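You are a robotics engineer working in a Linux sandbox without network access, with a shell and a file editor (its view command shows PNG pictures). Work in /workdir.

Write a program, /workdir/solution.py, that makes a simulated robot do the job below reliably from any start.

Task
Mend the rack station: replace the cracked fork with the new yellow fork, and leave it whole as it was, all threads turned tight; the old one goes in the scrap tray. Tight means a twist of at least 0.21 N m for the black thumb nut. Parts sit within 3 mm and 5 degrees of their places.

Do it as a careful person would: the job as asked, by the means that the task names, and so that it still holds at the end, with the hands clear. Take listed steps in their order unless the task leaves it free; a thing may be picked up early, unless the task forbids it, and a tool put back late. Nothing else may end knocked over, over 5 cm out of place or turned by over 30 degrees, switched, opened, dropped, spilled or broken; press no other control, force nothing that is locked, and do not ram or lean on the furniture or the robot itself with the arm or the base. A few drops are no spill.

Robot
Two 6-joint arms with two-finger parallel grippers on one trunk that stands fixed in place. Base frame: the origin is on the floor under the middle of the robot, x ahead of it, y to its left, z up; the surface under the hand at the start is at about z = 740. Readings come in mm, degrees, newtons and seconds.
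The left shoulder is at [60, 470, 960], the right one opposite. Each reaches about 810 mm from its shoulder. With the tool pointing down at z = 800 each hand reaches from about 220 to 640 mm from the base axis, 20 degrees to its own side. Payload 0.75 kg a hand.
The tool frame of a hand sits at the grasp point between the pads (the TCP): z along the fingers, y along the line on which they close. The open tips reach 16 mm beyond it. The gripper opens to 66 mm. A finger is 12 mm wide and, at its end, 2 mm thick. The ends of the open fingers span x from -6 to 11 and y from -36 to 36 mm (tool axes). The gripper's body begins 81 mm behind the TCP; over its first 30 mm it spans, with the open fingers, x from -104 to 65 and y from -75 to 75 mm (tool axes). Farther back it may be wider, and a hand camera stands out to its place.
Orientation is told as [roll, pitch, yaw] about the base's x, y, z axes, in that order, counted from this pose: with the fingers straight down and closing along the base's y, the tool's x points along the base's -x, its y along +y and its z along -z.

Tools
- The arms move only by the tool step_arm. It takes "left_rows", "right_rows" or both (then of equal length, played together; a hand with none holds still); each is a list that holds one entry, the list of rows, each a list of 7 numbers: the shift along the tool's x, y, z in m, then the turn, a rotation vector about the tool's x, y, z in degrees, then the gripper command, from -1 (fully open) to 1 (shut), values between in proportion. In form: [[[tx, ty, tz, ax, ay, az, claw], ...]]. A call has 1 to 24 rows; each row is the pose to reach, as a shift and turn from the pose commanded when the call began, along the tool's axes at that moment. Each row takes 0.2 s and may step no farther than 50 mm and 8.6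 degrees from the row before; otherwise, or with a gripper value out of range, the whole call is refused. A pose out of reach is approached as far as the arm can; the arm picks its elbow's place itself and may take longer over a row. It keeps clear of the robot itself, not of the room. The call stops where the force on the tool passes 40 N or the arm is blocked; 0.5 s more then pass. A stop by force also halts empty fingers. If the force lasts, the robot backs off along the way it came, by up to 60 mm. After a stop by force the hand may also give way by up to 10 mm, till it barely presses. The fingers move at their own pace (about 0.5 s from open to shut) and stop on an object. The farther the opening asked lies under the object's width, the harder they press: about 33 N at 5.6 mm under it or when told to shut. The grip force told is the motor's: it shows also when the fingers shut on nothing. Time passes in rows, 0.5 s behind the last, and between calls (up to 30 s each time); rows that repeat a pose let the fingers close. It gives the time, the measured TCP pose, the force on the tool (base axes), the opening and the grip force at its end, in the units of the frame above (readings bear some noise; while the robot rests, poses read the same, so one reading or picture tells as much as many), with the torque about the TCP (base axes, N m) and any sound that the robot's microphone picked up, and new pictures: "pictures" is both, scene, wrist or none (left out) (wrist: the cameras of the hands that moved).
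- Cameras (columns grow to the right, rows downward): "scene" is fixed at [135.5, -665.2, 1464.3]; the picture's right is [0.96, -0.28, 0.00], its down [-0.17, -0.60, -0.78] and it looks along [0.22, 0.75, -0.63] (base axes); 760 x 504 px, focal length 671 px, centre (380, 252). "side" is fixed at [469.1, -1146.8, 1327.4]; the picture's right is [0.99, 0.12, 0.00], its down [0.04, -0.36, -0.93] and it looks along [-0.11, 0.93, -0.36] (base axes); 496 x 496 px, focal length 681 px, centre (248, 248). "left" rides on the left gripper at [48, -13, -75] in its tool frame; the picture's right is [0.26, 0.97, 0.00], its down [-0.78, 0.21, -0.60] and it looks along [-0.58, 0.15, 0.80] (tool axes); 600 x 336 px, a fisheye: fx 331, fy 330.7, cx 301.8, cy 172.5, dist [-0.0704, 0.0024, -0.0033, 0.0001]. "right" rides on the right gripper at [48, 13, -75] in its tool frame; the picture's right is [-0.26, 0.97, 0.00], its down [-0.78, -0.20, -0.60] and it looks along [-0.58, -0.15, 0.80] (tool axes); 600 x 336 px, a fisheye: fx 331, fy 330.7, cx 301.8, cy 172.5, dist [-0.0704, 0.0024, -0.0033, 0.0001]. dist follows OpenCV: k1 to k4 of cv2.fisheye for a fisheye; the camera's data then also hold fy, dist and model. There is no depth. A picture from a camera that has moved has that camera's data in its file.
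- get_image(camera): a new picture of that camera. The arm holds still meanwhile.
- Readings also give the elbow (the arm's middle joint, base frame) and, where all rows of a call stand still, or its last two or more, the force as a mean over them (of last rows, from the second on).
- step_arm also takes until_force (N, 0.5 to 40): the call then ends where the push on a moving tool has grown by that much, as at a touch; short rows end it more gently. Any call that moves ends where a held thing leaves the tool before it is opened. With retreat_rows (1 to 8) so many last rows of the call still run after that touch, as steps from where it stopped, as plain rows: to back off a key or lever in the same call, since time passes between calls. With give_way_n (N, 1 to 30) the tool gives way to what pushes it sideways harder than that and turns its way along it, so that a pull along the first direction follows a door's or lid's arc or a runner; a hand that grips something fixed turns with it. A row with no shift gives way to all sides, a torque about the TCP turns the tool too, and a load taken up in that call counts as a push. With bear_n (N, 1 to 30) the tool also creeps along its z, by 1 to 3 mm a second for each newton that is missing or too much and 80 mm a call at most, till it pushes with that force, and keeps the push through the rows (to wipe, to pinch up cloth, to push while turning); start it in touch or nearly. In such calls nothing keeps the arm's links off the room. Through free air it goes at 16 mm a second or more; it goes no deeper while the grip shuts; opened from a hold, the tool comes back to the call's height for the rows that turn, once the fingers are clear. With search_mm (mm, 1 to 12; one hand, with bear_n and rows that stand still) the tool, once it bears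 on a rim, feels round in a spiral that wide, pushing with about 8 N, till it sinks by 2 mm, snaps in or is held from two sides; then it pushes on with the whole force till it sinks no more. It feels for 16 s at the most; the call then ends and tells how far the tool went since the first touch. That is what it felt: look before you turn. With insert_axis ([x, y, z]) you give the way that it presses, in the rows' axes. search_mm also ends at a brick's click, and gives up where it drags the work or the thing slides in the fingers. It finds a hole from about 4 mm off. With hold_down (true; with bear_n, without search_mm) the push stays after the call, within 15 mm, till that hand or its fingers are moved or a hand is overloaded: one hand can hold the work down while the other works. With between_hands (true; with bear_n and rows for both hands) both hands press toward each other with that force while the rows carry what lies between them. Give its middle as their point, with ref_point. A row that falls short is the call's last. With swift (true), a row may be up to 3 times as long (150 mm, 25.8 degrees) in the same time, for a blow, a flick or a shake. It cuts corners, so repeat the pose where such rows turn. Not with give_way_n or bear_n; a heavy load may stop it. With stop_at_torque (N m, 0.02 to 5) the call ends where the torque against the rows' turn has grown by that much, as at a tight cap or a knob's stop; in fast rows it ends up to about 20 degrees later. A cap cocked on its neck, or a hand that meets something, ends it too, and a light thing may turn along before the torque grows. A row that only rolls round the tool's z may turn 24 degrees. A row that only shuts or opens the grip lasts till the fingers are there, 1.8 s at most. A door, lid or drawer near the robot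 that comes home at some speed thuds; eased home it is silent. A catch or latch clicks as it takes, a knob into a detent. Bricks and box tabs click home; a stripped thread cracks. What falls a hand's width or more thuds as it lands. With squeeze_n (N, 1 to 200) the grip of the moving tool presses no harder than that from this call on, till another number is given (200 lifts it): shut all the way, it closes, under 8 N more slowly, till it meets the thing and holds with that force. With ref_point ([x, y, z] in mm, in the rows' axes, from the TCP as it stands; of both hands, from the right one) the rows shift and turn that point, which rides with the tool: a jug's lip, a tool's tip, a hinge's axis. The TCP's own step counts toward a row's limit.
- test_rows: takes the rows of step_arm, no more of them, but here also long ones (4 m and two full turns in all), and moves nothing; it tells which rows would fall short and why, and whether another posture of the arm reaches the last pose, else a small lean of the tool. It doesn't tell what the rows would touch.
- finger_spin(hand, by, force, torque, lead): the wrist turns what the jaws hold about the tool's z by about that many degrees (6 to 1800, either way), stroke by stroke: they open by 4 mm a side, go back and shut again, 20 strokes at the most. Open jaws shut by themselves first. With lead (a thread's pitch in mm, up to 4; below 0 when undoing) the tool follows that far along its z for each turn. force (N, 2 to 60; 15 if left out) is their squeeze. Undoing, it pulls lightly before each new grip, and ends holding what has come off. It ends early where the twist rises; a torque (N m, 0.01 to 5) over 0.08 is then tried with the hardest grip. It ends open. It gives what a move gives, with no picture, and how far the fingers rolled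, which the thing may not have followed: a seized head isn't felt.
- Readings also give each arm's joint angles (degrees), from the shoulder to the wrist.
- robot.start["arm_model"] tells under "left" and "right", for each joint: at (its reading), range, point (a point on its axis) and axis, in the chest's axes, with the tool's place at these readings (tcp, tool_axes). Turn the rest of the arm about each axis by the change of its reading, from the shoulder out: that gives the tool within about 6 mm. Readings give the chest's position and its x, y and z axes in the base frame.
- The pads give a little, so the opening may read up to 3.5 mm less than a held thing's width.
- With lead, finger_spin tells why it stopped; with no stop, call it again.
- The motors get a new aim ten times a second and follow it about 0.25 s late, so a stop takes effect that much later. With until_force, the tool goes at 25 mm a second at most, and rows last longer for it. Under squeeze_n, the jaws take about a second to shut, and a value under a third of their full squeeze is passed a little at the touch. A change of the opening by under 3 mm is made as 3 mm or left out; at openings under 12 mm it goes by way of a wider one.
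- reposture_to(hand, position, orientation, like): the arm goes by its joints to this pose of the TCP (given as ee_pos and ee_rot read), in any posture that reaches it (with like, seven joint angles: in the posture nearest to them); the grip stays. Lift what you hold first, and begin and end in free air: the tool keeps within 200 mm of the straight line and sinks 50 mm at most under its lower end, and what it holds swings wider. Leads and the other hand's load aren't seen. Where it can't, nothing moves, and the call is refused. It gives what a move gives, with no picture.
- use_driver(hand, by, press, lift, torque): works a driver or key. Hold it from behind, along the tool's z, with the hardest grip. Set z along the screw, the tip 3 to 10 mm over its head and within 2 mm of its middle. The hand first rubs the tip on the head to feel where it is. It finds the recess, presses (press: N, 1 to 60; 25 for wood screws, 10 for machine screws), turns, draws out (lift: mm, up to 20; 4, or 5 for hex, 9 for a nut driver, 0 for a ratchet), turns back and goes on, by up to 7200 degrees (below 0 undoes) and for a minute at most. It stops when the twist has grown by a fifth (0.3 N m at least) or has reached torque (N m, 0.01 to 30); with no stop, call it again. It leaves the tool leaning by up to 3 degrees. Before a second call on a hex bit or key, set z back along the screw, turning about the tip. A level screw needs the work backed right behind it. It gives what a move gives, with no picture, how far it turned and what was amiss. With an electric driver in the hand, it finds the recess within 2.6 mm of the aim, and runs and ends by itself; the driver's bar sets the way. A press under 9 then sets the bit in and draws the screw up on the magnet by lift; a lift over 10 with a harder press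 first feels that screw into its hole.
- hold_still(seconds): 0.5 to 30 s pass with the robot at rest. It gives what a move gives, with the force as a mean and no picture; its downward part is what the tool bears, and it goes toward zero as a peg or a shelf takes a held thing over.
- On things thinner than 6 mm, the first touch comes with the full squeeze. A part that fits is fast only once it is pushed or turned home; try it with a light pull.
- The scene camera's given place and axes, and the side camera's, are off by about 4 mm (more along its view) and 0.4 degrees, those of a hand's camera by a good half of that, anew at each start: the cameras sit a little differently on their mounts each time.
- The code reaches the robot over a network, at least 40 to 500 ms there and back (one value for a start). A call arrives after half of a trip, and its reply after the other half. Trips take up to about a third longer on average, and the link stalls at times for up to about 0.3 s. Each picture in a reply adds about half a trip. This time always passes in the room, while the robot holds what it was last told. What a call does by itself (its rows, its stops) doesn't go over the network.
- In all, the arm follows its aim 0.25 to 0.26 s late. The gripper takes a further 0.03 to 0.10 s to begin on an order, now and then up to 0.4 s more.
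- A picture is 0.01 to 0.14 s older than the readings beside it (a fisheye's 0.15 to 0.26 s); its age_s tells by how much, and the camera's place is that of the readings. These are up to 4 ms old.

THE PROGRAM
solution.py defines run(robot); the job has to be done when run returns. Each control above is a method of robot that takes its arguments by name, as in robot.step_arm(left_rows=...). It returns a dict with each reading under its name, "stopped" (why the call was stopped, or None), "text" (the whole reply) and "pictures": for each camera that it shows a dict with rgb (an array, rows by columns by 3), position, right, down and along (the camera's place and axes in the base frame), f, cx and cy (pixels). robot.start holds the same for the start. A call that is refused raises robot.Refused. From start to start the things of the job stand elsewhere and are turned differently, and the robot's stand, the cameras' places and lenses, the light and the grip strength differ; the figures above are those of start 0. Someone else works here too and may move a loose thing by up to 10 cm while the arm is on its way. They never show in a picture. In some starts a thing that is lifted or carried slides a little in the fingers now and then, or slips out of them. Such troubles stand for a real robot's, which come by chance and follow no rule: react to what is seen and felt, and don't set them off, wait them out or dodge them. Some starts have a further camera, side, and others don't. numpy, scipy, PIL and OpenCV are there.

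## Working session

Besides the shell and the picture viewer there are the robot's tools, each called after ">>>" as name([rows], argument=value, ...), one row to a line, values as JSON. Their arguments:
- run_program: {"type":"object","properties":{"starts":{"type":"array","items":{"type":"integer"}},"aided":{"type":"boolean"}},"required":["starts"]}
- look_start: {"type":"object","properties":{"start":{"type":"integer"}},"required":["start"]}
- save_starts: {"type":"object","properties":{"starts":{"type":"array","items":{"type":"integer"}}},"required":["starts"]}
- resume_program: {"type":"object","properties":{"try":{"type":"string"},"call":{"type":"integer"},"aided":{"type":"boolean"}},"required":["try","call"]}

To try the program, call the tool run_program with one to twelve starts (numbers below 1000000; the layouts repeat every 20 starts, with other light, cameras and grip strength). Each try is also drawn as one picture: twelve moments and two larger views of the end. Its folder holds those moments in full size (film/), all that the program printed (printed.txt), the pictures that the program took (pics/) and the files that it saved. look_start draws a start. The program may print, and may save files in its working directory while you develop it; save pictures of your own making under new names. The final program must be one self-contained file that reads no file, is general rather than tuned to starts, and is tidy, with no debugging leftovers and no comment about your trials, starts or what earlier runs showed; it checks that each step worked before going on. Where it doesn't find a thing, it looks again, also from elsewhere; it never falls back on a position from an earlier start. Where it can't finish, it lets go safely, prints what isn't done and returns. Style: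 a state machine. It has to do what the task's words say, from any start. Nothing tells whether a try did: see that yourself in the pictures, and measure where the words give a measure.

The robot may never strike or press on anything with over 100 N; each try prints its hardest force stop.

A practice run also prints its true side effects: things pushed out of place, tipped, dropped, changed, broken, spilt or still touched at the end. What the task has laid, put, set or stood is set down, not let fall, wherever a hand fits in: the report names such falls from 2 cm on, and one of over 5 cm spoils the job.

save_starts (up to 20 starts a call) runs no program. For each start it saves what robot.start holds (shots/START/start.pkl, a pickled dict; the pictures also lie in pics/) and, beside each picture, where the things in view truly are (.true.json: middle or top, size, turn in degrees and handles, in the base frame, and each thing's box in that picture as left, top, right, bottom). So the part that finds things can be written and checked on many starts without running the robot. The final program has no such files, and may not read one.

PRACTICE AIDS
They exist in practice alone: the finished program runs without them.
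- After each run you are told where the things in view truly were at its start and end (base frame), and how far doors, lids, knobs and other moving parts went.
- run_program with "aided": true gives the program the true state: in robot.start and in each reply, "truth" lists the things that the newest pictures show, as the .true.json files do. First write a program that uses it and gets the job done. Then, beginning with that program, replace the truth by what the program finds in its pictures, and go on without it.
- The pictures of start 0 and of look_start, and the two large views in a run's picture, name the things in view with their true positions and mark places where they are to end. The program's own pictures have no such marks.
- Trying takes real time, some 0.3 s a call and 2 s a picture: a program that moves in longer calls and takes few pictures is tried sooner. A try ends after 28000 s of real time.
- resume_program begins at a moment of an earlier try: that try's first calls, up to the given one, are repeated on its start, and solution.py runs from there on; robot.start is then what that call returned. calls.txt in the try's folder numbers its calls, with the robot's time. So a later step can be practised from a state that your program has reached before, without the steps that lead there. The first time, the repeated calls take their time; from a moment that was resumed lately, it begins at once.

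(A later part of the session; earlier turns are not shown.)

```bash
cd /workdir; ls; ls dev; wc -l dev/p*.py; cat dev/mk.sh; cat dev/r.sh
```

```text
dev
pics
runs
sets
shots
solution.py
start0
tt.py
v
var
ba0.py
bak
base.py
base0.py
cal1.pkl
calfinger.py
calfork.py
calh2.py
calh3.py
calholder.py
calstation.py
clear.py
dr.sh
dry.py
endprobe.py
ends.py
ev.sh
evalfind.py
evalset.py
fin.py
final_052.py
final_058.py
final_073.py
hev.py
hev2.py
hev3.py
hset.py
ims.py
kin0.py
leaf.py
leafev.py
lint.py
lyset.pkl
lyset.py
mc.py
mc2.py
mk.sh
mkset.py
mkworlds.py
model0.py
mont.py
ny.py
o.sh
old
opts.py
ov.py
p1_geom.py
p2_shapes.py
p3_parts.py
p4_view.py
p5_arm.py
p65_kit.py
p6_room.py
p75_find.py
p7_plan.py
p8_job.py
parmodel.py
pics.py
pm.py
r.sh
rec.py
rim.py
samp.py
sev.pkl
sev.py
sev2.py
sev3.py
sev4.py
sev5.py
slips.py
slst.py
sub.py
survev.py
sv.py
t.py
tq.py
tr.py
vis0.py
worlds3.pkl
x1.py
x2.py
xdrop.py
xdrop1.py
xh.py
xh2.py
xp.py
xr.py
xt.py
   103 dev/p1_geom.py
   142 dev/p2_shapes.py
   150 dev/p3_parts.py
   280 dev/p4_view.py
   306 dev/p5_arm.py
   164 dev/p65_kit.py
   117 dev/p6_room.py
   157 dev/p75_find.py
   240 dev/p7_plan.py
   689 dev/p8_job.py
    75 dev/parmodel.py
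     6 dev/pics.py
    16 dev/pm.py
  2445 total
cd /workdir/dev; cat p1_geom.py p2_shapes.py p3_parts.py p4_view.py p5_arm.py p6_room.py p65_kit.py p7_plan.py p75_find.py p8_job.py "$@" > ../solution.py
# sh dev/r.sh [RUN CALL] [LOUD states]
if [ -n "$2" ]; then R="('$1',$2)"; else R=None; fi
echo "RESUME=$R; VERB=False; LOUD='$3'.split(',')" > /workdir/dev/opts.py; sh /workdir/dev/mk.sh rec.py
```

```bash
cd /workdir/dev; cat p1_geom.py p2_shapes.py p3_parts.py
```

```text
"""Mends the rack station: the cracked fork goes into the scrap tray, and the yellow fork takes its place.

The holder, both thumb nuts, the clamp bar and the cracked fork come off in turn. The yellow fork goes on, the rest goes
back, and the nuts are turned tight. Things are found by fitting their shapes to the edges in the pictures; the same
fits tell where a hand truly is. Before each move the program chooses anew from where all parts are, so a part that has
fallen or been moved is looked for and then fetched like any other.
"""

from dataclasses import dataclass
from enum import Enum
from itertools import chain, islice, product

import cv2
import numpy as np
from scipy.ndimage import maximum_filter1d
from scipy.optimize import linprog
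from scipy.spatial import ConvexHull
from scipy.spatial.transform import Rotation

# --------------------------------------------------------------------------
# Poses (4 x 4, millimetres and degrees)
# --------------------------------------------------------------------------

DOWN = np.diag([-1.0, 1.0, -1.0])
UP = np.array([0.0, 0.0, 1.0])


def unit(v):
    return v / (np.linalg.norm(v, axis=-1, keepdims=True) + 1e-12)


def turn(vector):
    return Rotation.from_rotvec(np.array(vector, float), degrees=True).as_matrix()


def turn_of(matrix):
    return Rotation.from_matrix(matrix[:3, :3]).as_rotvec(degrees=True)


def pose(place=(0, 0, 0), matrix=None):
    result = np.eye(4)
    result[:3, 3] = place
    if matrix is not None:
        result[:3, :3] = matrix
    return result


def upright(x, y, z, yaw=0.0):
    return pose((x, y, z), turn((0, 0, yaw)))


def raised(a, height):
    return pose((0, 0, height)) @ a


def rolled(angle):
    return pose(matrix=turn((0, 0, angle)))


def tipped(angle):
    return pose(matrix=turn((0, angle, 0)))


def inv(a):
    return pose(-a[:3, :3].T @ a[:3, 3], a[:3, :3].T)


def carry(a, points):
    return np.asarray(points, float) @ a[:3, :3].T + a[:3, 3]


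def nudge(a, step):
    """The pose shifted by step[:3] and turned about its own origin by step[3:]."""
    return pose(a[:3, 3] + step[:3], turn(step[3:]) @ a[:3, :3])


def between(a, b):
    """The step that nudges pose a into pose b."""
    return np.r_[b[:3, 3] - a[:3, 3], turn_of(b[:3, :3] @ a[:3, :3].T)]


def yaw_of(a):
    return float(np.degrees(np.arctan2(a[1, 0] - a[0, 1], a[0, 0] + a[1, 1])))


def heading_of(a):
    """The yaw of a pose that may be tipped about its y."""
    return float(np.degrees(np.arctan2(-a[0, 1], a[1, 1])))


def wrap(angle, period=360.0):
    return (angle + period / 2) % period - period / 2


def spread(*sigmas):
    return np.diag(np.square(np.array(sigmas, float)))


def turned_doubt(doubt, frame):
    turned = np.kron(np.eye(2), frame[:3, :3])
    return turned @ doubt @ turned.T


# --------------------------------------------------------------------------
# Shapes: convex solids that hide things, and the edges that show in pictures
# --------------------------------------------------------------------------

# Rough looks of the materials: brightness, yellowness, redness, and how far the brightness may be off.
BLACK = (55, 0, 0, 15)
WHITE = (215, -5, 0, 15)
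STEEL = (140, -3, 0, 60)
DARK_STEEL = (100, 0, 0, 30)
OCHRE = (120, 90, 40, 30)
YELLOW = (200, 160, 25, 30)
BEIGE = (185, 15, 15, 90)
OLIVE = (130, 20, 10, 20)
RED = (105, 60, 140, 20)
PAPER = (250, 5, 0, 20)
GROUND = (170, 0, 0, 35)
GLARE = (250, 0, 0, 20)


def ring(radius, z, centre=(0, 0), count=16):
    angle = np.arange(count) * 2 * np.pi / count
    return np.c_[centre[0] + radius * np.cos(angle), centre[1] + radius * np.sin(angle), np.full(count, z)]


class Shape:
    """A rigid thing: its solids, its fixed edges and its round sides."""

    def __init__(self, step=2.0):
        self.step = step
        self.solids = []
        self.hulls = []
        self.sides = []
        self.points = np.zeros((0, 3))
        self.tangents = np.zeros((0, 3))

    def solid(self, corners, look):
        planes = np.unique(np.round(ConvexHull(corners).equations, 4), axis=0)
        corners = np.asarray(corners, float)
        self.hulls.append(corners)
        middle = (corners.min(0) + corners.max(0)) / 2
        self.solids.append((planes, np.array(look, float), middle, np.linalg.norm(corners - middle, axis=1).max()))

    def edge(self, a, b, margin=1.0, density=1):
        a, b = np.array(a, float), np.array(b, float)
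        length, step = np.linalg.norm(b - a), self.step / density
        count = max(1, int((length - 2 * margin) / step + 0.5))
        share = 0.5 + (np.arange(count) - (count - 1) / 2) * step / length
        self.add(a + share[:, None] * (b - a), np.tile(unit(b - a), (count, 1)))

    def add(self, points, tangents):
        self.points = np.r_[self.points, points]
        self.tangents = np.r_[self.tangents, tangents]

    def circle(self, radius, z, centre=(0, 0), keep=None, fewest=12):
        points = ring(radius, z, centre, max(fewest, int(2 * np.pi * radius / self.step)))
        if keep is not None:
            points = points[keep(points)]
        self.add(points, unit(np.cross(UP, points - (centre[0], centre[1], z))))

    def outline(self, corners, z, closed=True):
        for a, b in zip(corners, corners[1:] + corners[:1] if closed else corners[1:]):
            self.edge((*a, z), (*b, z))

    def prism(self, corners, z0, z1, look, edges=True):
        self.solid([(*c, z) for c in corners for z in (z0, z1)], look)
        if edges:
            self.outline(corners, z0)
            self.outline(corners, z1)
            for c in corners:
                self.edge((*c, z0), (*c, z1))

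    def box(self, x0, x1, y0, y1, z0, z1, look, edges=True):
        self.prism([(x0, y0), (x1, y0), (x1, y1), (x0, y1)], z0, z1, look, edges)

    def round(self, r0, r1, z0, z1, look, centre=(0, 0), rims=(0, 1)):
        self.solid(np.r_[ring(r0, z0, centre, 20), ring(r1, z1, centre, 20)], look)
        for k in rims:
            self.circle((r0, r1)[k], (z0, z1)[k], centre)
        self.sides.append((np.array(centre, float), r0, r1, z0, z1))

    def spot(self, radius, z, centre, look):
        """The mouth of a hole in a level face."""
        self.solid(np.r_[ring(radius, z + 0.02, centre), ring(radius, z + 0.04, centre)], look)
        self.circle(radius, z + 0.04, centre, fewest=int(2 * radius ** 2))

    @property
    def middle(self):
        return (self.points.min(0) + self.points.max(0)) / 2

    def resting(self, turned):
        """The pose in which it rests over the origin, turned like this one."""
        at = pose(matrix=turned[:3, :3]) @ pose(-self.middle)
        return raised(at, -carry(at, np.concatenate(self.hulls))[:, 2].min())

    def lying(self, tip):
        return self.resting(tipped(tip))

    def edges_from(self, eye):
        """All edge points and their directions, with the outlines of round sides as seen from eye."""
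        points, tangents = [self.points], [self.tangents]
        for centre, r0, r1, z0, z1 in self.sides:
            slope = (r1 - r0) / (z1 - z0)
            offset = eye[:2] - centre
            cosine = (r0 + slope * (eye[2] - z0)) / (np.linalg.norm(offset) + 1e-9)
            if abs(cosine) >= 0.98:
                continue
            count = max(1, int((z1 - z0) / self.step))
            share = (np.arange(count)[:, None] + 0.5) / count
            for sign in (-1, 1):
                angle = np.arctan2(offset[1], offset[0]) + sign * np.arccos(cosine)
                out = np.array([np.cos(angle), np.sin(angle)])
                a, b = np.r_[centre + r0 * out, z0], np.r_[centre + r1 * out, z1]
                points.append(a + share * (b - a))
                tangents.append(np.tile(unit(b - a), (count, 1)))
        return np.concatenate(points), np.concatenate(tangents)

    def holds(self, points, depth):
        """Whether any of the points lies this deep inside."""
        return any(np.any((points @ planes[:, :3].T + planes[:, 3]).max(1) < -depth) for planes, *_ in self.solids)

    def hit(self, eye, rays, shrink, up):
        """For rays from eye: the distance to the nearest solid, and the look of the face that is met."""
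        depth = np.full(len(rays), np.inf)
        looks = np.zeros((len(rays), 4))
        rise = np.zeros(len(rays))
        for planes, look, middle, radius in self.solids:
            along = rays @ (middle - eye)
            near = np.flatnonzero(np.sum((middle - eye) ** 2) - along ** 2 < radius ** 2)
            if not len(near):
                continue
            slope = rays[near] @ planes[:, :3].T
            slope[np.abs(slope) < 1e-9] = 1e-9
            reach = -(planes[:, :3] @ eye + planes[:, 3] + shrink) / slope
            entries = np.where(slope < 0, reach, -np.inf)
            enter = entries.max(1)
            met = (enter < np.where(slope > 0, reach, np.inf).min(1)) & (enter > 0) & (enter < depth[near])
            depth[near[met]] = enter[met]
            looks[near[met]] = look
            rise[near[met]] = planes[entries[met].argmax(1), :3] @ up
        return depth, looks * (0.75 + 0.25 * rise[:, None])


def finger_shapes(side):
    """A finger's blade and knuckle; the blade's tip lies at y = 0."""
    def at(x, y, z):
        return np.array([x, side * y, z])

    front = [at(8.7, 0, 14.9), at(8.7, 1.7, 14.9), at(14.9, 15.4, -16), at(21.3, 26.5, -46)]
    back = [at(-1.2, 0, 14.9), at(-12.2, 3.0, -16), at(-23.0, 6.0, -46)]
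    blade = Shape(1.5)
    blade.solid(front + back + [at(-1.2, 1.7, 14.9), at(25.7, 8, -67), at(25.7, 33, -67), at(-30.6, 8, -67),
                                at(-30.6, 33, -67)], BLACK)
    for a, b in [(back[0], front[0]), *zip(front, front[1:]), *zip(back, back[1:])]:
        blade.edge(a, b, 0.3)
    knuckle = Shape(1.0)
    knuckle.round(12.0, 12.0, 3.0, 25.5, BLACK, rims=())
    return blade, knuckle


FINGERS = {side: finger_shapes(side) for side in (-1, 1)}


def fingers(gap):
    """The fingers in the tool's frame."""
    group = []
    for side, (blade, knuckle) in FINGERS.items():
        group.append((blade, pose((0, side * gap / 2, 0))))
        group.append((knuckle, pose((16.3, side * gap / 2, -52.8), turn((-90 * side, 0, 0)))))
    return group


# The station's frame: origin on the table under the block's middle, the fork reaching out along -x.
BLOCK_TOP = 70.0
BAR_SEAT = 84.0
NUT_SEAT = 96.0
STUD_TOP = 110.5
PIN_TOP = 80.0
STUD_Y = 48.0
PIN_Y = 14.0
SLOT_X = -60.0
HOLDER_SEAT = 28.0
FLANGE_TOP, FLANGE_WIDTH = 55.0, 44.5
TRAY_FLOOR = 4.0
LEAFLET_RIDGE, LEAFLET_SIDE, LEAFLET_HEIGHT = 134.0, 210.0, 265.0
TABLE_Z = 740.0


def base_shape():
    shape = Shape()
    shape.box(-29.8, 29.8, -84.8, 84.8, 0, 6.2, BLACK)
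    shape.box(-24.6, 24.6, -65.6, 65.6, 6.2, BLOCK_TOP, WHITE)
    label = [(-24.7, -60.3, 38.7), (-24.7, -25.8, 38.7), (-24.7, -25.8, 55.3), (-24.7, -60.3, 55.3)]
    shape.solid(label + [(x + 0.02, y, z) for x, y, z in label], BLACK)
    for a, b in zip(label, label[1:] + label[:1]):
        shape.edge(a, b)
    for side in (-1, 1):
        shape.round(3.9, 3.9, BLOCK_TOP, STUD_TOP, STEEL, (0, side * STUD_Y))
        shape.round(3.0, 3.0, BLOCK_TOP, PIN_TOP, STEEL, (0, side * PIN_Y))
    return shape


def fork_shape(look):
    """Origin on the underside, between the two holes."""
    shape = Shape()
    shape.box(-23.8, 22, -28, 28, 0, 14, look)
    for side in (-1, 1):
        arc = [(SLOT_X + 18.5 * np.cos(a), side * 18.5 * np.sin(a)) for a in np.radians(np.linspace(0, 90, 7))]
        prong = [(-73, side * 18.5), (-82, side * 21.6), (-82, side * 26), (-76.2, side * 28)]
        for z in (0, 10):
            shape.outline(arc + prong + [(-23.8, side * 28)], z, closed=False)
        shape.prism([arc[-1], *prong, (SLOT_X, side * 28)], 0, 10, look, edges=False)
        for a, b in zip(arc[::2], arc[2::2]):
            shape.prism([a, b, (b[0], side * 28), (-23.8, side * 28), (-23.8, a[1])], 0, 10, look, edges=False)
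        for z in (-0.06, 14):
            shape.spot(3.2, z, (0, side * PIN_Y), DARK_STEEL)
    return shape


def bar_shape():
    """Origin under the middle; the bar lies along y."""
    shape = Shape()
    shape.box(-12, 12, -62, 62, 0, 12, STEEL)
    for side in (-1, 1):
        shape.spot(4.8, 12, (0, side * STUD_Y), BLACK)
    return shape


def nut_shape():
    """Origin under the hub."""
    shape = Shape(1.5)
    shape.round(8.05, 8.05, 0, 7.1, BLACK, rims=(0,))
    shape.round(14.7, 14.7, 7.1, 19, BLACK)
    return shape


def holder_shape():
    """Origin under the nose; the flanges' flats face along x."""
    shape = Shape()
    rim = np.clip(ring(23.2, 0, count=24), (-21.1, -24, 0), (21.1, 24, 0))
    for z0, z1 in ((37.2, 40.0), (51.8, FLANGE_TOP)):
        shape.solid(np.r_[rim + (0, 0, z0), rim + (0, 0, z1)], BEIGE)
        for z in (z0, z1):
            shape.circle(23.2, z, keep=lambda points: np.abs(points[:, 0]) < 20.5)
            for x in (-21.1, 21.1):
                shape.edge((x, -10, z), (x, 10, z), density=2)
    shape.round(15.4, 15.4, 0, 4.2, BLACK, rims=(0,))
    shape.prism([(y, x) for x, y, _ in ring(19.75, 0, count=6)], 4.2, 20.4, BLACK)
    shape.round(15.5, 15.5, 20.4, 37.2, DARK_STEEL, rims=())
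    shape.round(18, 18, 40, 51.8, DARK_STEEL, rims=())
    shape.round(16, 8.7, FLANGE_TOP, 103.7, OLIVE)
    shape.round(7.95, 7.95, 103.7, 108.1, BLACK, rims=(1,))
    shape.round(4.1, 4.1, 108.1, 117.2, BLACK, rims=())
    shape.round(4.1, 6.1, 117.2, 119.8, BLACK, rims=())
    shape.round(6.1, 6.1, 119.8, 121.9, BLACK)
    shape.round(6.1, 3.7, 121.9, 125, BLACK, rims=(1,))
    return shape


def tray_shape():
    """Origin under the middle; the long sides lie along x."""
    shape = Shape(4.0)
    shape.box(-88, 88, -58, 58, 0, TRAY_FLOOR, RED, edges=False)
    for side in (-1, 1):
        shape.box(-90, 90, side * 57, side * 60, 0, 25, RED, edges=False)
        shape.box(side * 87, side * 90, -60, 60, 0, 25, RED, edges=False)
        for z in (0, 25):
            shape.edge((-90, side * 60, z), (90, side * 60, z), 8)
            shape.edge((side * 90, -60, z), (side * 90, 60, z), 8)
    return shape


def leaflet_shape():
    """A tent of card. Origin under the middle of the foot of its face, which leans back along x."""
    shape = Shape(8.0)
    sides = (-LEAFLET_SIDE, LEAFLET_SIDE)
    face = [(0, y, 0) for y in sides] + [(LEAFLET_RIDGE, y, LEAFLET_HEIGHT) for y in sides[::-1]]
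    shape.solid(face + [(193, y, 0) for y in sides], PAPER)
    for a, b in zip(face, face[1:] + face[:1]):
        shape.edge(a, b)
    return shape


BASE = base_shape()
LEAFLET = leaflet_shape()
TRAY = tray_shape()
OLD_FORK = fork_shape(OCHRE)
NEW_FORK = fork_shape(YELLOW)
BAR = bar_shape()
NUT = nut_shape()
HOLDER = holder_shape()
```

```bash
cd /workdir/dev; cat p4_view.py p75_find.py
```

```text
# --------------------------------------------------------------------------
# Pictures, and the fitting of shapes to the edges in them
# --------------------------------------------------------------------------

class View:
    """One picture with its lens. Poses of things are told in the camera's frame."""

    def __init__(self, picture):
        self.rgb = np.asarray(picture["rgb"], np.float32)
        self.focus = np.array([picture["f"], picture.get("fy", picture["f"])], float)
        self.centre = np.array([picture["cx"], picture["cy"]], float)
        self.dist = np.array(picture["dist"], float) if picture.get("model") == "fisheye" else None
        u, _, v = np.linalg.svd(np.array([picture["right"], picture["down"], picture["along"]], float).T)
        self.told = pose(picture["position"], u @ v)
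        self.height, self.width = self.rgb.shape[:2]
        red, green, blue = np.moveaxis(self.rgb, 2, 0)
        self.planes = np.dstack([0.35 * red + 0.5 * green + 0.15 * blue, (red + green) / 2 - blue, red - green])
        self.light = cv2.GaussianBlur(self.planes[..., 0], (0, 0), 6)
        self.glare = cv2.dilate(cv2.GaussianBlur(self.rgb.min(2), (0, 0), 1.5), np.ones((5, 5))) > 240
        self.slopes = {}
        self.blockers = []

    def bend(self, angle):
        square = angle * angle
        k = self.dist
        return 1 + square * (k[0] + square * (k[1] + square * (k[2] + square * k[3])))

    def project(self, points):
        flat = points[..., :2]
        if self.dist is None:
            return self.centre + self.focus * flat / np.maximum(points[..., 2:], 1e-6)
        radius = np.linalg.norm(flat, axis=-1, keepdims=True) + 1e-9
        angle = np.minimum(np.arctan2(radius, points[..., 2:]), 1.5)
        return self.centre + self.focus * flat * (angle * self.bend(angle) / radius)

    def rays(self, pixels):
        flat = (np.asarray(pixels, float) - self.centre) / self.focus
        if self.dist is None:
            return unit(np.concatenate([flat, np.ones_like(flat[..., :1])], -1))
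        radius = np.linalg.norm(flat, axis=-1, keepdims=True) + 1e-9
        angle = radius
        for _ in range(8):
            angle = radius / self.bend(np.minimum(angle, 1.4))
        return np.concatenate([flat * np.sin(angle) / radius, np.cos(angle)], -1)

    def inside(self, pixels, margin=3):
        u, v = pixels[..., 0], pixels[..., 1]
        within = (u > margin) & (u < self.width - 1 - margin) & (v > margin) & (v < self.height - 1 - margin)
        if self.dist is not None:
            within &= np.hypot(u - self.centre[0], v - self.centre[1]) < 0.53 * self.width
        return within

    def glaring(self, pixels):
        u, v = np.clip(np.round(pixels), 0, (self.width - 1, self.height - 1)).astype(int).T
        return self.glare[v, u]

    def gradients(self, blur):
        smooth = cv2.GaussianBlur(self.planes, (0, 0), blur)
        return [cv2.Sobel(smooth, cv2.CV_32F, 1 - k, k) * (blur + 1) for k in (0, 1)]

    def slope(self, blur):
        """Colour gradients, across and down, against how bright and how busy the picture is around them."""
        if blur not in self.slopes:
            across, down = self.gradients(blur)
            busy = np.sqrt(cv2.GaussianBlur(np.sum(across ** 2 + down ** 2, axis=2), (0, 0), 5))
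            scale = 40 / (busy + 0.3 * self.light + 60)[..., None]
            self.slopes[blur] = across * scale, down * scale
        return self.slopes[blur]


def sample(image, pixels):
    return cv2.remap(image, pixels.astype(np.float32), None, cv2.INTER_LINEAR, borderMode=cv2.BORDER_REPLICATE)


def trace(things, rays, shrink=0.0, up=UP, backdrop=GROUND):
    """The distance and look of the nearest of the things, each a shape and its pose, along rays from the camera."""
    depth = np.full(len(rays), np.inf)
    looks = np.tile(np.array(backdrop, float), (len(rays), 1))
    for shape, at in things:
        reach, look = shape.hit(inv(at)[:3, 3], rays @ at[:3, :3], shrink, up @ at[:3, :3])
        nearer = reach < depth
        depth[nearer], looks[nearer] = reach[nearer], look[nearer]
    return depth, looks


def seen_from(camera, things):
    return [(shape, inv(camera) @ at) for shape, at in things]


def unhidden(points, things):
    """Which of the points, told in a camera's frame like the things, lie in front of them all."""
    return trace(things, unit(points))[0] > np.linalg.norm(points, axis=1)


class Edges:
    """The edges of a group of things that show in a view, and the contrast to expect across each."""

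    def __init__(self, view, group, at, others=(), whole=False, backdrop=GROUND):
        self.view = view
        things = [(shape, at @ place) for shape, place in group]
        points, tangents = [], []
        for shape, place in things:
            own_points, own_tangents = shape.edges_from(inv(place)[:3, 3])
            points.append(carry(place, own_points))
            tangents.append(own_tangents @ place[:3, :3].T)
        points, tangents = np.concatenate(points), np.concatenate(tangents)
        pixels = view.project(points)
        along = view.project(points + 0.1 * tangents) - pixels
        distance = np.linalg.norm(points, axis=1)
        keep = (view.inside(pixels) | whole) & (points[:, 2] > 10)
        keep &= np.linalg.norm(along, axis=1) > 0.025 * view.focus[0] / distance
        things += list(others)
        index = np.flatnonzero(keep)
        index = index[trace(things, unit(points[index]), 0.3)[0] > distance[index] - 0.5]
        points, pixels, distance = points[index], pixels[index], distance[index]
        normals = unit(along[index])[:, ::-1] * (1, -1)
        up = view.told[2, :3]
        sides = [trace(things, view.rays(pixels + 1.3 * k * normals), 0, up, backdrop)[1] for k in (-1, 1)]
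        for k, looks in () if whole else zip((-1, 1), sides):
            looks[view.glaring(pixels + 4 * k * normals) & (looks[:, 0] > 105)] = GLARE
        contrast = (sides[1] - sides[0])[:, :3]
        size, unsure = np.linalg.norm(contrast, axis=1), np.hypot(sides[0][:, 3], sides[1][:, 3])
        keep = size > 22
        for offset in () if whole else ((4, 0), (-4, 0), (0, 4), (0, -4)):
            keep &= trace(view.blockers, view.rays(pixels + offset))[0] > distance
        self.points = carry(inv(at), points[keep])
        self.normals = normals[keep]
        self.colours = unit(contrast[keep])
        self.signed = (size > unsure)[keep]
        self.weights = np.minimum(np.maximum(size, 0.7 * unsure)[keep] / 80, 1.0)

    def thin(self, count):
        index = np.unique(np.linspace(0, len(self.points) - 1, count).astype(int))
        self.points, self.normals = self.points[index], self.normals[index]
        self.colours, self.signed, self.weights = self.colours[index], self.signed[index], self.weights[index]

    def response(self, pixels, blur):
        """How strongly the expected edges show at pixels, an array of edges by places."""
        across, down = (sample(slope, pixels) for slope in self.view.slope(blur))
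        right, below = self.normals.T[:, :, None, None]
        over, along = across * right + down * below, across * below - down * right
        colours = np.where(self.signed[:, None, None], self.colours[:, None], unit(over))
        return np.sum(over * colours, 2) - 0.5 * np.abs(np.sum(along * colours, 2))

    def match(self, at, reach, blur):
        """The way to the likeliest edge along each normal, in pixels, and the trust in it."""
        pixels = self.view.project(carry(at, self.points))
        steps = np.arange(-reach - 0.5, reach + 0.75, 0.5)
        profile = self.response(pixels[:, None] + steps[None, :, None] * self.normals[:, None], blur)
        left, middle, right = profile[:, :-2], profile[:, 1:-1], profile[:, 2:]
        quality = np.where((middle >= left) & (middle > right) & (middle > 8), middle / (np.abs(middle) + 40), 0)
        best = (quality * np.exp(-0.5 * (steps[1:-1] / (0.7 * reach)) ** 2)).argmax(1)
        pick = np.arange(len(best)), best
        shift = 0.25 * (left[pick] - right[pick]) / np.minimum(left[pick] - 2 * middle[pick] + right[pick], -1e-6)
        return steps[1:-1][best] + np.clip(shift, -0.5, 0.5), quality[pick]

    def score(self, at):
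        """The share of the expected edges that are found in place."""
        if len(self.points) < 8:
            return 0.0
        way, quality = self.match(at, 2.5, 0.8)
        return float(np.sum(self.weights * np.minimum(quality * 2, 1) * np.exp(-0.5 * (way / 1.2) ** 2))
                     / self.weights.sum())


def image_motion(view, at, points):
    """How the points' pixels move with a nudge of their pose: points by 2 by 6."""
    placed = carry(at, points)
    pixels = view.project(placed)
    shift = np.stack([(view.project(placed + 0.05 * axis) - pixels) / 0.05 for axis in np.eye(3)], -1)
    return np.concatenate([shift, np.radians(1) * np.cross((placed - at[:3, 3])[:, None], shift)], -1)


class Fit:
    """Where a group lies in the camera's frame, how sure that is, and how well its edges show."""

    def __init__(self, at, doubt, score=0.0, count=0):
        self.at, self.doubt, self.score, self.count = at, doubt, score, count


def refine(view, group, at, guess, doubt, others=(), reaches=(6, 4, 3, 2.5, 2.5)):
    """Draws the group from the pose at on to the nearest edges; guess and doubt are what was known before."""
    known = np.linalg.inv(doubt)
    edges, stiffness = None, known
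    for k, reach in enumerate(reaches):
        if k % 2 == 0:
            edges = Edges(view, group, at, others)
        if len(edges.points) < 8:
            return Fit(guess, doubt)
        way, quality = edges.match(at, reach, max(0.8, reach / 4))
        motion = np.einsum("nij,ni->nj", image_motion(view, at, edges.points), edges.normals)
        pull, step = known @ between(at, guess), np.zeros(6)
        for width in (0.7, 0.45, 0.35):
            weight = 0.6 * edges.weights * quality / (1 + ((way - motion @ step) / (width * reach)) ** 2) ** 2
            stiffness = known + motion.T @ (motion * weight[:, None])
            step = np.linalg.solve(stiffness, pull + motion.T @ (weight * way))
        at = nudge(at, step)
    return Fit(at, np.linalg.inv(stiffness), edges.score(at), len(edges.points))


def locate(view, group, guess, doubt, others=(), tries=3):
    """Finds the group in the view within the doubt about its guessed pose."""
    edges = Edges(view, group, guess, others)
    if len(edges.points) < 8:
        return Fit(guess, doubt)
    random = np.random.default_rng(0)
    edges.thin(160)
    pixels = view.project(carry(guess, edges.points))
    root = np.linalg.cholesky(doubt)
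    motion = image_motion(view, guess, edges.points) @ root
    _, sizes, axes = np.linalg.svd(motion.reshape(-1, 6) / np.sqrt(len(pixels)), full_matrices=False)
    if sizes[0] < 1.5:
        return refine(view, group, guess, guess, doubt, others)
    motion = motion @ axes.T
    count = int(np.clip(20 * np.prod(np.maximum(sizes / 1.5, 1)), 300, 5000))
    pool = random.normal(0, 1.2, (count, 6)) * np.minimum(sizes / 3, 1)
    for blur, kept in ((3.0, 40), (2.0, 25), (1.2, 0)):
        found = edges.response(pixels[:, None] + np.einsum("nij,pj->npi", motion, pool), blur)
        merit = edges.weights @ (found / (np.abs(found) + 30)) / edges.weights.sum() - 0.004 * np.sum(pool ** 2, 1)
        pool = pool[np.argsort(-merit)]
        if kept:
            children = np.repeat(distinct(pool, sizes, blur, kept), 40, 0)
            children[np.arange(len(children)) % 40 > 0] += (
                random.normal(0, 1, (len(children) // 40 * 39, 6)) * np.minimum(0.7 * blur / sizes, 0.6))
            pool = children
    starts = [nudge(guess, root @ axes.T @ z) for z in distinct(pool, sizes, 4.0, tries)]
    fits = [refine(view, group, start, guess, doubt, others) for start in starts]
    known = np.linalg.inv(doubt)
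    return max(fits, key=lambda f: f.score - 0.004 * between(f.at, guess) @ known @ between(f.at, guess))


def distinct(pool, sizes, apart, count):
    """The first members of the pool that lie some pixels apart."""
    chosen = pool[:1]
    for member in pool[1:400]:
        if len(chosen) < count and np.linalg.norm((chosen - member) * sizes, axis=1).min() > apart:
            chosen = np.r_[chosen, member[None]]
    return chosen


def scan(view, camera, group, spots, yaws, others=(), tint=None, count=5):
    """Tries the group upright at all the spots and yaws. Gives the likeliest poses, the best first."""
    back = inv(camera)
    middle = carry(group[0][1], group[0][0].middle)
    centres = carry(back, spots + middle[2] * UP)
    pixels, distance = view.project(centres), np.linalg.norm(centres, axis=1)
    depth, behind = trace(seen_from(camera, others), unit(centres))
    keep = view.inside(pixels) & (depth > distance)
    if tint is not None:
        chroma = np.array(tint[1:3]) / np.linalg.norm(tint[1:3])
        tinted = view.planes[..., 1:] @ chroma / (view.planes[..., 0] + 30) > 0.2
        keep &= sample(cv2.dilate(tinted.astype(np.uint8), np.ones((7, 7))), pixels[None])[0] > 0
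    spots, distance, on_red = spots[keep], distance[keep], behind[keep, 2] > RED[2] / 3
    tiles = np.unique(np.c_[np.floor(spots / (120, 120, 40)), on_red], axis=0, return_inverse=True)[1].ravel()
    found = []
    for tile in np.unique(tiles):
        members = spots[tiles == tile]
        centre = members.mean(0)
        blur = float(np.clip(round(3.0 * view.focus[0] / distance[tiles == tile].mean()), 2, 5))
        for yaw in yaws:
            at = upright(*centre, yaw) @ pose(-middle * (1, 1, 0))
            edges = Edges(view, group, back @ at, whole=True, backdrop=RED if on_red[tiles == tile][0] else GROUND)
            if len(edges.points) < 8:
                continue
            edges.thin(70)
            pixels = view.project(carry(back, carry(at, edges.points)[:, None] + (members - centre)))
            strength = edges.response(pixels, blur) * view.inside(pixels)
            merit = edges.weights @ (strength / (np.abs(strength) + 30)) / edges.weights.sum()
            found += [(merit[k], pose(members[k] - centre) @ at) for k in np.argsort(-merit)[:12]]
    chosen, weights = [], np.array([1, 1, 1, 0, 0, 0.6])
    for _, at in sorted(found, key=lambda entry: -entry[0]):
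        if len(chosen) < count and all(np.linalg.norm(between(at, other) * weights) > 12 for other in chosen):
            chosen.append(at)
    return chosen


def grid(x0, x1, y0, y1, step):
    """Spots on the table."""
    x, y = np.meshgrid(np.arange(x0, x1, step), np.arange(y0, y1, step), indexing="ij")
    return np.stack([x, y, np.full(x.shape, TABLE_Z)], -1).reshape(-1, 3)
# --------------------------------------------------------------------------
# The search for a part that has fallen or been moved
# --------------------------------------------------------------------------

ROUGH = spread(5, 5, 1.5, 1, 1, 6)
ASKEW = spread(5, 5, 4, 5, 5, 6)
FLAT = spread(3, 3, 0.5, 0.5, 0.5, 5)
TWIN = spread(1, 1, 1, 2, 2, 5)
SIGHT_DOUBT = spread(1.2, 1.2, 1.2, 0.5, 0.5, 0.5)
PLACE_DOUBT = spread(2.5, 2.5, 1.5, 0.6, 0.6, 1.5)


def mark_belies(view, at, others):
    """How far a picture speaks against a nut's being this way up: its top face alone bears a white stroke."""
    facing = -unit(at[:3, 3]) @ at[:3, 2]
    face = 19 if facing > 0 else 7.1
    points = carry(at, np.concatenate([ring(radius, face, count=60) for radius in (8.5, 10, 11.5)]))
    pixels = view.project(points)
    shown = (view.inside(pixels) & unhidden(points, others + view.blockers)).reshape(3, -1).all(0)
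    if abs(facing) < 0.3 or shown.mean() < 0.5 or np.linalg.norm(at[:3, 3]) > 0.9 * view.focus[0]:
        return 0.0
    light = sample(view.planes[..., 0], pixels.reshape(3, -1, 2))[:, shown]
    marked = np.median(light, axis=0).max() > 1.4 * np.median(light) + 30
    if marked:
        return float(facing < 0)
    return float(facing > 0) * shown.mean() ** 4


def hue_belies(view, at, others, cracked):
    """Whether a fork shows the other one's colour: the cracked one is the redder."""
    points = carry(at, sheet(-15, 15, -20, 20, 7, 6))
    pixels = view.project(points)
    shown = view.inside(pixels) & unhidden(points, others + view.blockers)
    _, yellowness, redness = sample(view.planes, pixels[None])[0][shown].sum(0)
    return shown.mean() > 0.5 and (redness > 0.46 * yellowness) != cracked


class Finder:
    """Fits one part, however it lies, to sights: pictures, each with its camera's pose."""

    def __init__(self, part, kit, station):
        self.part, self.kit, self.station = part, kit, station
        self.others = [(BASE, station)] + kit.things(part)
        self.heights = widened(tops(self.others), 4)
        self.seat = station @ part.seat

    def judge(self, at, sights, doubt):
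        """Draws the part from this pose on to its edges in each sight in turn. Gives the mean score and the pose."""
        centring = pose(self.part.shape.middle)
        group, at = [(self.part.shape, inv(centring))], at @ centring
        found = expected = 0
        for view, camera in sights:
            back, others = inv(camera), seen_from(camera, self.others)
            fit = locate(view, group, back @ at, turned_doubt(doubt + SIGHT_DOUBT, back), others, tries=2)
            at, doubt = camera @ fit.at, turned_doubt(fit.doubt, camera)
            if self.part.shape is NUT:
                fit.score -= 0.25 * mark_belies(view, fit.at @ inv(centring), others)
            elif self.part.shape in (OLD_FORK, NEW_FORK):
                fit.score -= 0.4 * hue_belies(view, fit.at @ inv(centring), others, self.part.shape is OLD_FORK)
            found, expected = found + fit.score * fit.count, expected + fit.count + min(fit.count, 10)
        return found / max(expected, 40), at @ inv(centring)

    def guesses(self, sight, spots, tips, count):
        """Likely poses, lying at these tips, at these spots or on what stands there. Much looks like the plain bar."""
        part, heights = self.part, self.heights[tuple(cells(spots).T)]
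        count *= 3 if part.shape is BAR else 1
        spots = np.r_[spots, np.c_[spots[:, :2], heights][heights > 0]]
        for tip in tips:
            lie = part.shape.lying(tip)
            span = 360 if tip % 180 and part.shape is not BAR else part.period or 1
            yaws = range(0, span, 12 if part.period else 30)
            for at in scan(*sight, [(part.shape, lie)], spots, yaws, self.others, part.tint, count):
                yield at @ lie
                yield from self.propped(at @ lie)

    def propped(self, at):
        """The pose in which the part would lean on what lies under it there, if it would."""
        middle, cloud = self.part.middle(at), carry(at, self.part.cloud)
        lacks = np.maximum(self.heights[tuple(cells(cloud).T)], TABLE_Z) - cloud[:, 2]
        levers = np.c_[np.ones(len(cloud)), (cloud - middle)[:, :2]]
        rise, x, y = linprog([1, 0, 0], -levers, -lacks, bounds=[(None, None), (-0.6, 0.6), (-0.6, 0.6)]).x
        if np.hypot(x, y) > 0.04:
            yield pose(middle + rise * UP, turn(np.degrees(np.arctan([y, -x, 0])))) @ pose(-middle) @ at

    def is_free(self, at):
        """Whether the part has room there."""
        middle = self.part.middle(at)
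        cloud = np.r_[carry(at, self.part.cloud), [middle]]
        return cloud[:, 2].min() > TABLE_Z - 6 and not any(
            shape is not TRAY and np.linalg.norm(carry(place, shape.middle) - middle) < 11
            or shape.holds(carry(inv(place), cloud), 4.5) for shape, place in self.others)

    def hint(self, sights, last, tried):
        """The likeliest pose, if any, that the newest sight suggests, away from the spots that were tried."""
        part = self.part
        x, y = self.station[:2, 3]
        spots = grid(max(x - 260, STAND_FRONT), x + 130, y - 420, y + 320, 4)
        near = np.linalg.norm((spots - part.middle(last))[:, :2], axis=1) < 120
        guesses = [at for some, tips in ((near, part.lies), (~near, part.lies[:2]))
                   for at in self.guesses(sights[-1], spots[some], tips, 3)]
        best, best_score = None, 0.5
        for at in (last, raised(self.seat, part.rest), *guesses):
            score, at = self.judge(at, sights[-1:], ASKEW)
            if score > best_score and self.is_free(at) and all(np.linalg.norm(part.middle(at) - s) > 30 for s in tried):
                score = (score + self.judge(at, sights[::-1][:4], FLAT)[0]) / 2
                score -= np.linalg.norm((part.middle(at) - part.middle(last))[:2]) / 2000
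                if score > best_score:
                    best, best_score = at, score
        return best

    def identify(self, hint, sights):
        """The best score and pose near a hinted one. A pose that lies flat is preferred to one that leans."""
        part = self.part
        x, y, _ = part.middle(hint)
        spots = grid(x - 30, x + 31, y - 30, y + 31, 3)
        loose = spread(*[max(4, 0.07 * np.ptp(part.cloud, axis=0).max())] * 3, 9, 9, 5)

        def near(at):
            return np.linalg.norm(part.middle(at)[:2] - (x, y)) < 50

        def ranked(fits):
            return sorted((fit for fit in fits if near(fit[1]) and self.is_free(fit[1])), key=lambda fit: -fit[0])

        def leaning(at, order):
            score, at = self.judge(self.judge(at, order, loose)[1], sights, FLAT)
            return score - 0.04, at, order

        starts = [(at, sights) for at in (hint, self.seat, raised(self.seat, part.rest))]
        for k, sight in enumerate(sights):
            guesses = self.guesses(sight, spots, part.lies, 2)
            starts += [(at, sights[k:] + sights[:k]) for at in guesses]
        fits = ranked((*self.judge(at, order, FLAT), order) for at, order in starts if near(at))
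        fits = ranked(fits + [leaning(at, order) for _, at, order in fits[:8]])
        if not fits:
            return 0.0, hint
        return ranked(fits + [self.judge(fits[0][1] @ twin, sights, TWIN) for twin in part.twins])[0][:2]

    def note(self, at):
        """Takes it that the part is at this pose: on its seat, in the tray, upright on the table, or astray."""
        part = self.part
        at = part.alike(at)
        off, slack = between(self.seat, at), 2.5 if part.shape is HOLDER else 4.5
        level = at[2, 2] > np.cos(np.radians(8))
        in_tray = np.all(np.abs(carry(inv(self.kit.tray.at) @ at, part.cloud)[:, :2]) < (92, 62))
        part.tight = part.shape is not NUT
        if (level and np.linalg.norm(off[:2]) < slack and -6 < off[2] < part.rest + 3
                and (not part.period or abs(off[5]) < 1.5 * slack)):
            part.run_down = off[2] < 2.5
            part.place, part.at = Place.SEAT, raised(self.seat, min(off[2], part.rest) if abs(off[2]) > 2.5 else 0)
        elif in_tray:
            part.place, part.at = Place.TRAY if part.shape is OLD_FORK else Place.ASTRAY, at
        elif level and abs(at[2, 3] - TABLE_Z) < 2.5:
            part.place, part.at = Place.TABLE, upright(*at[:2, 3], TABLE_Z, yaw_of(at))
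        else:
            part.place, part.at = Place.ASTRAY, at
```

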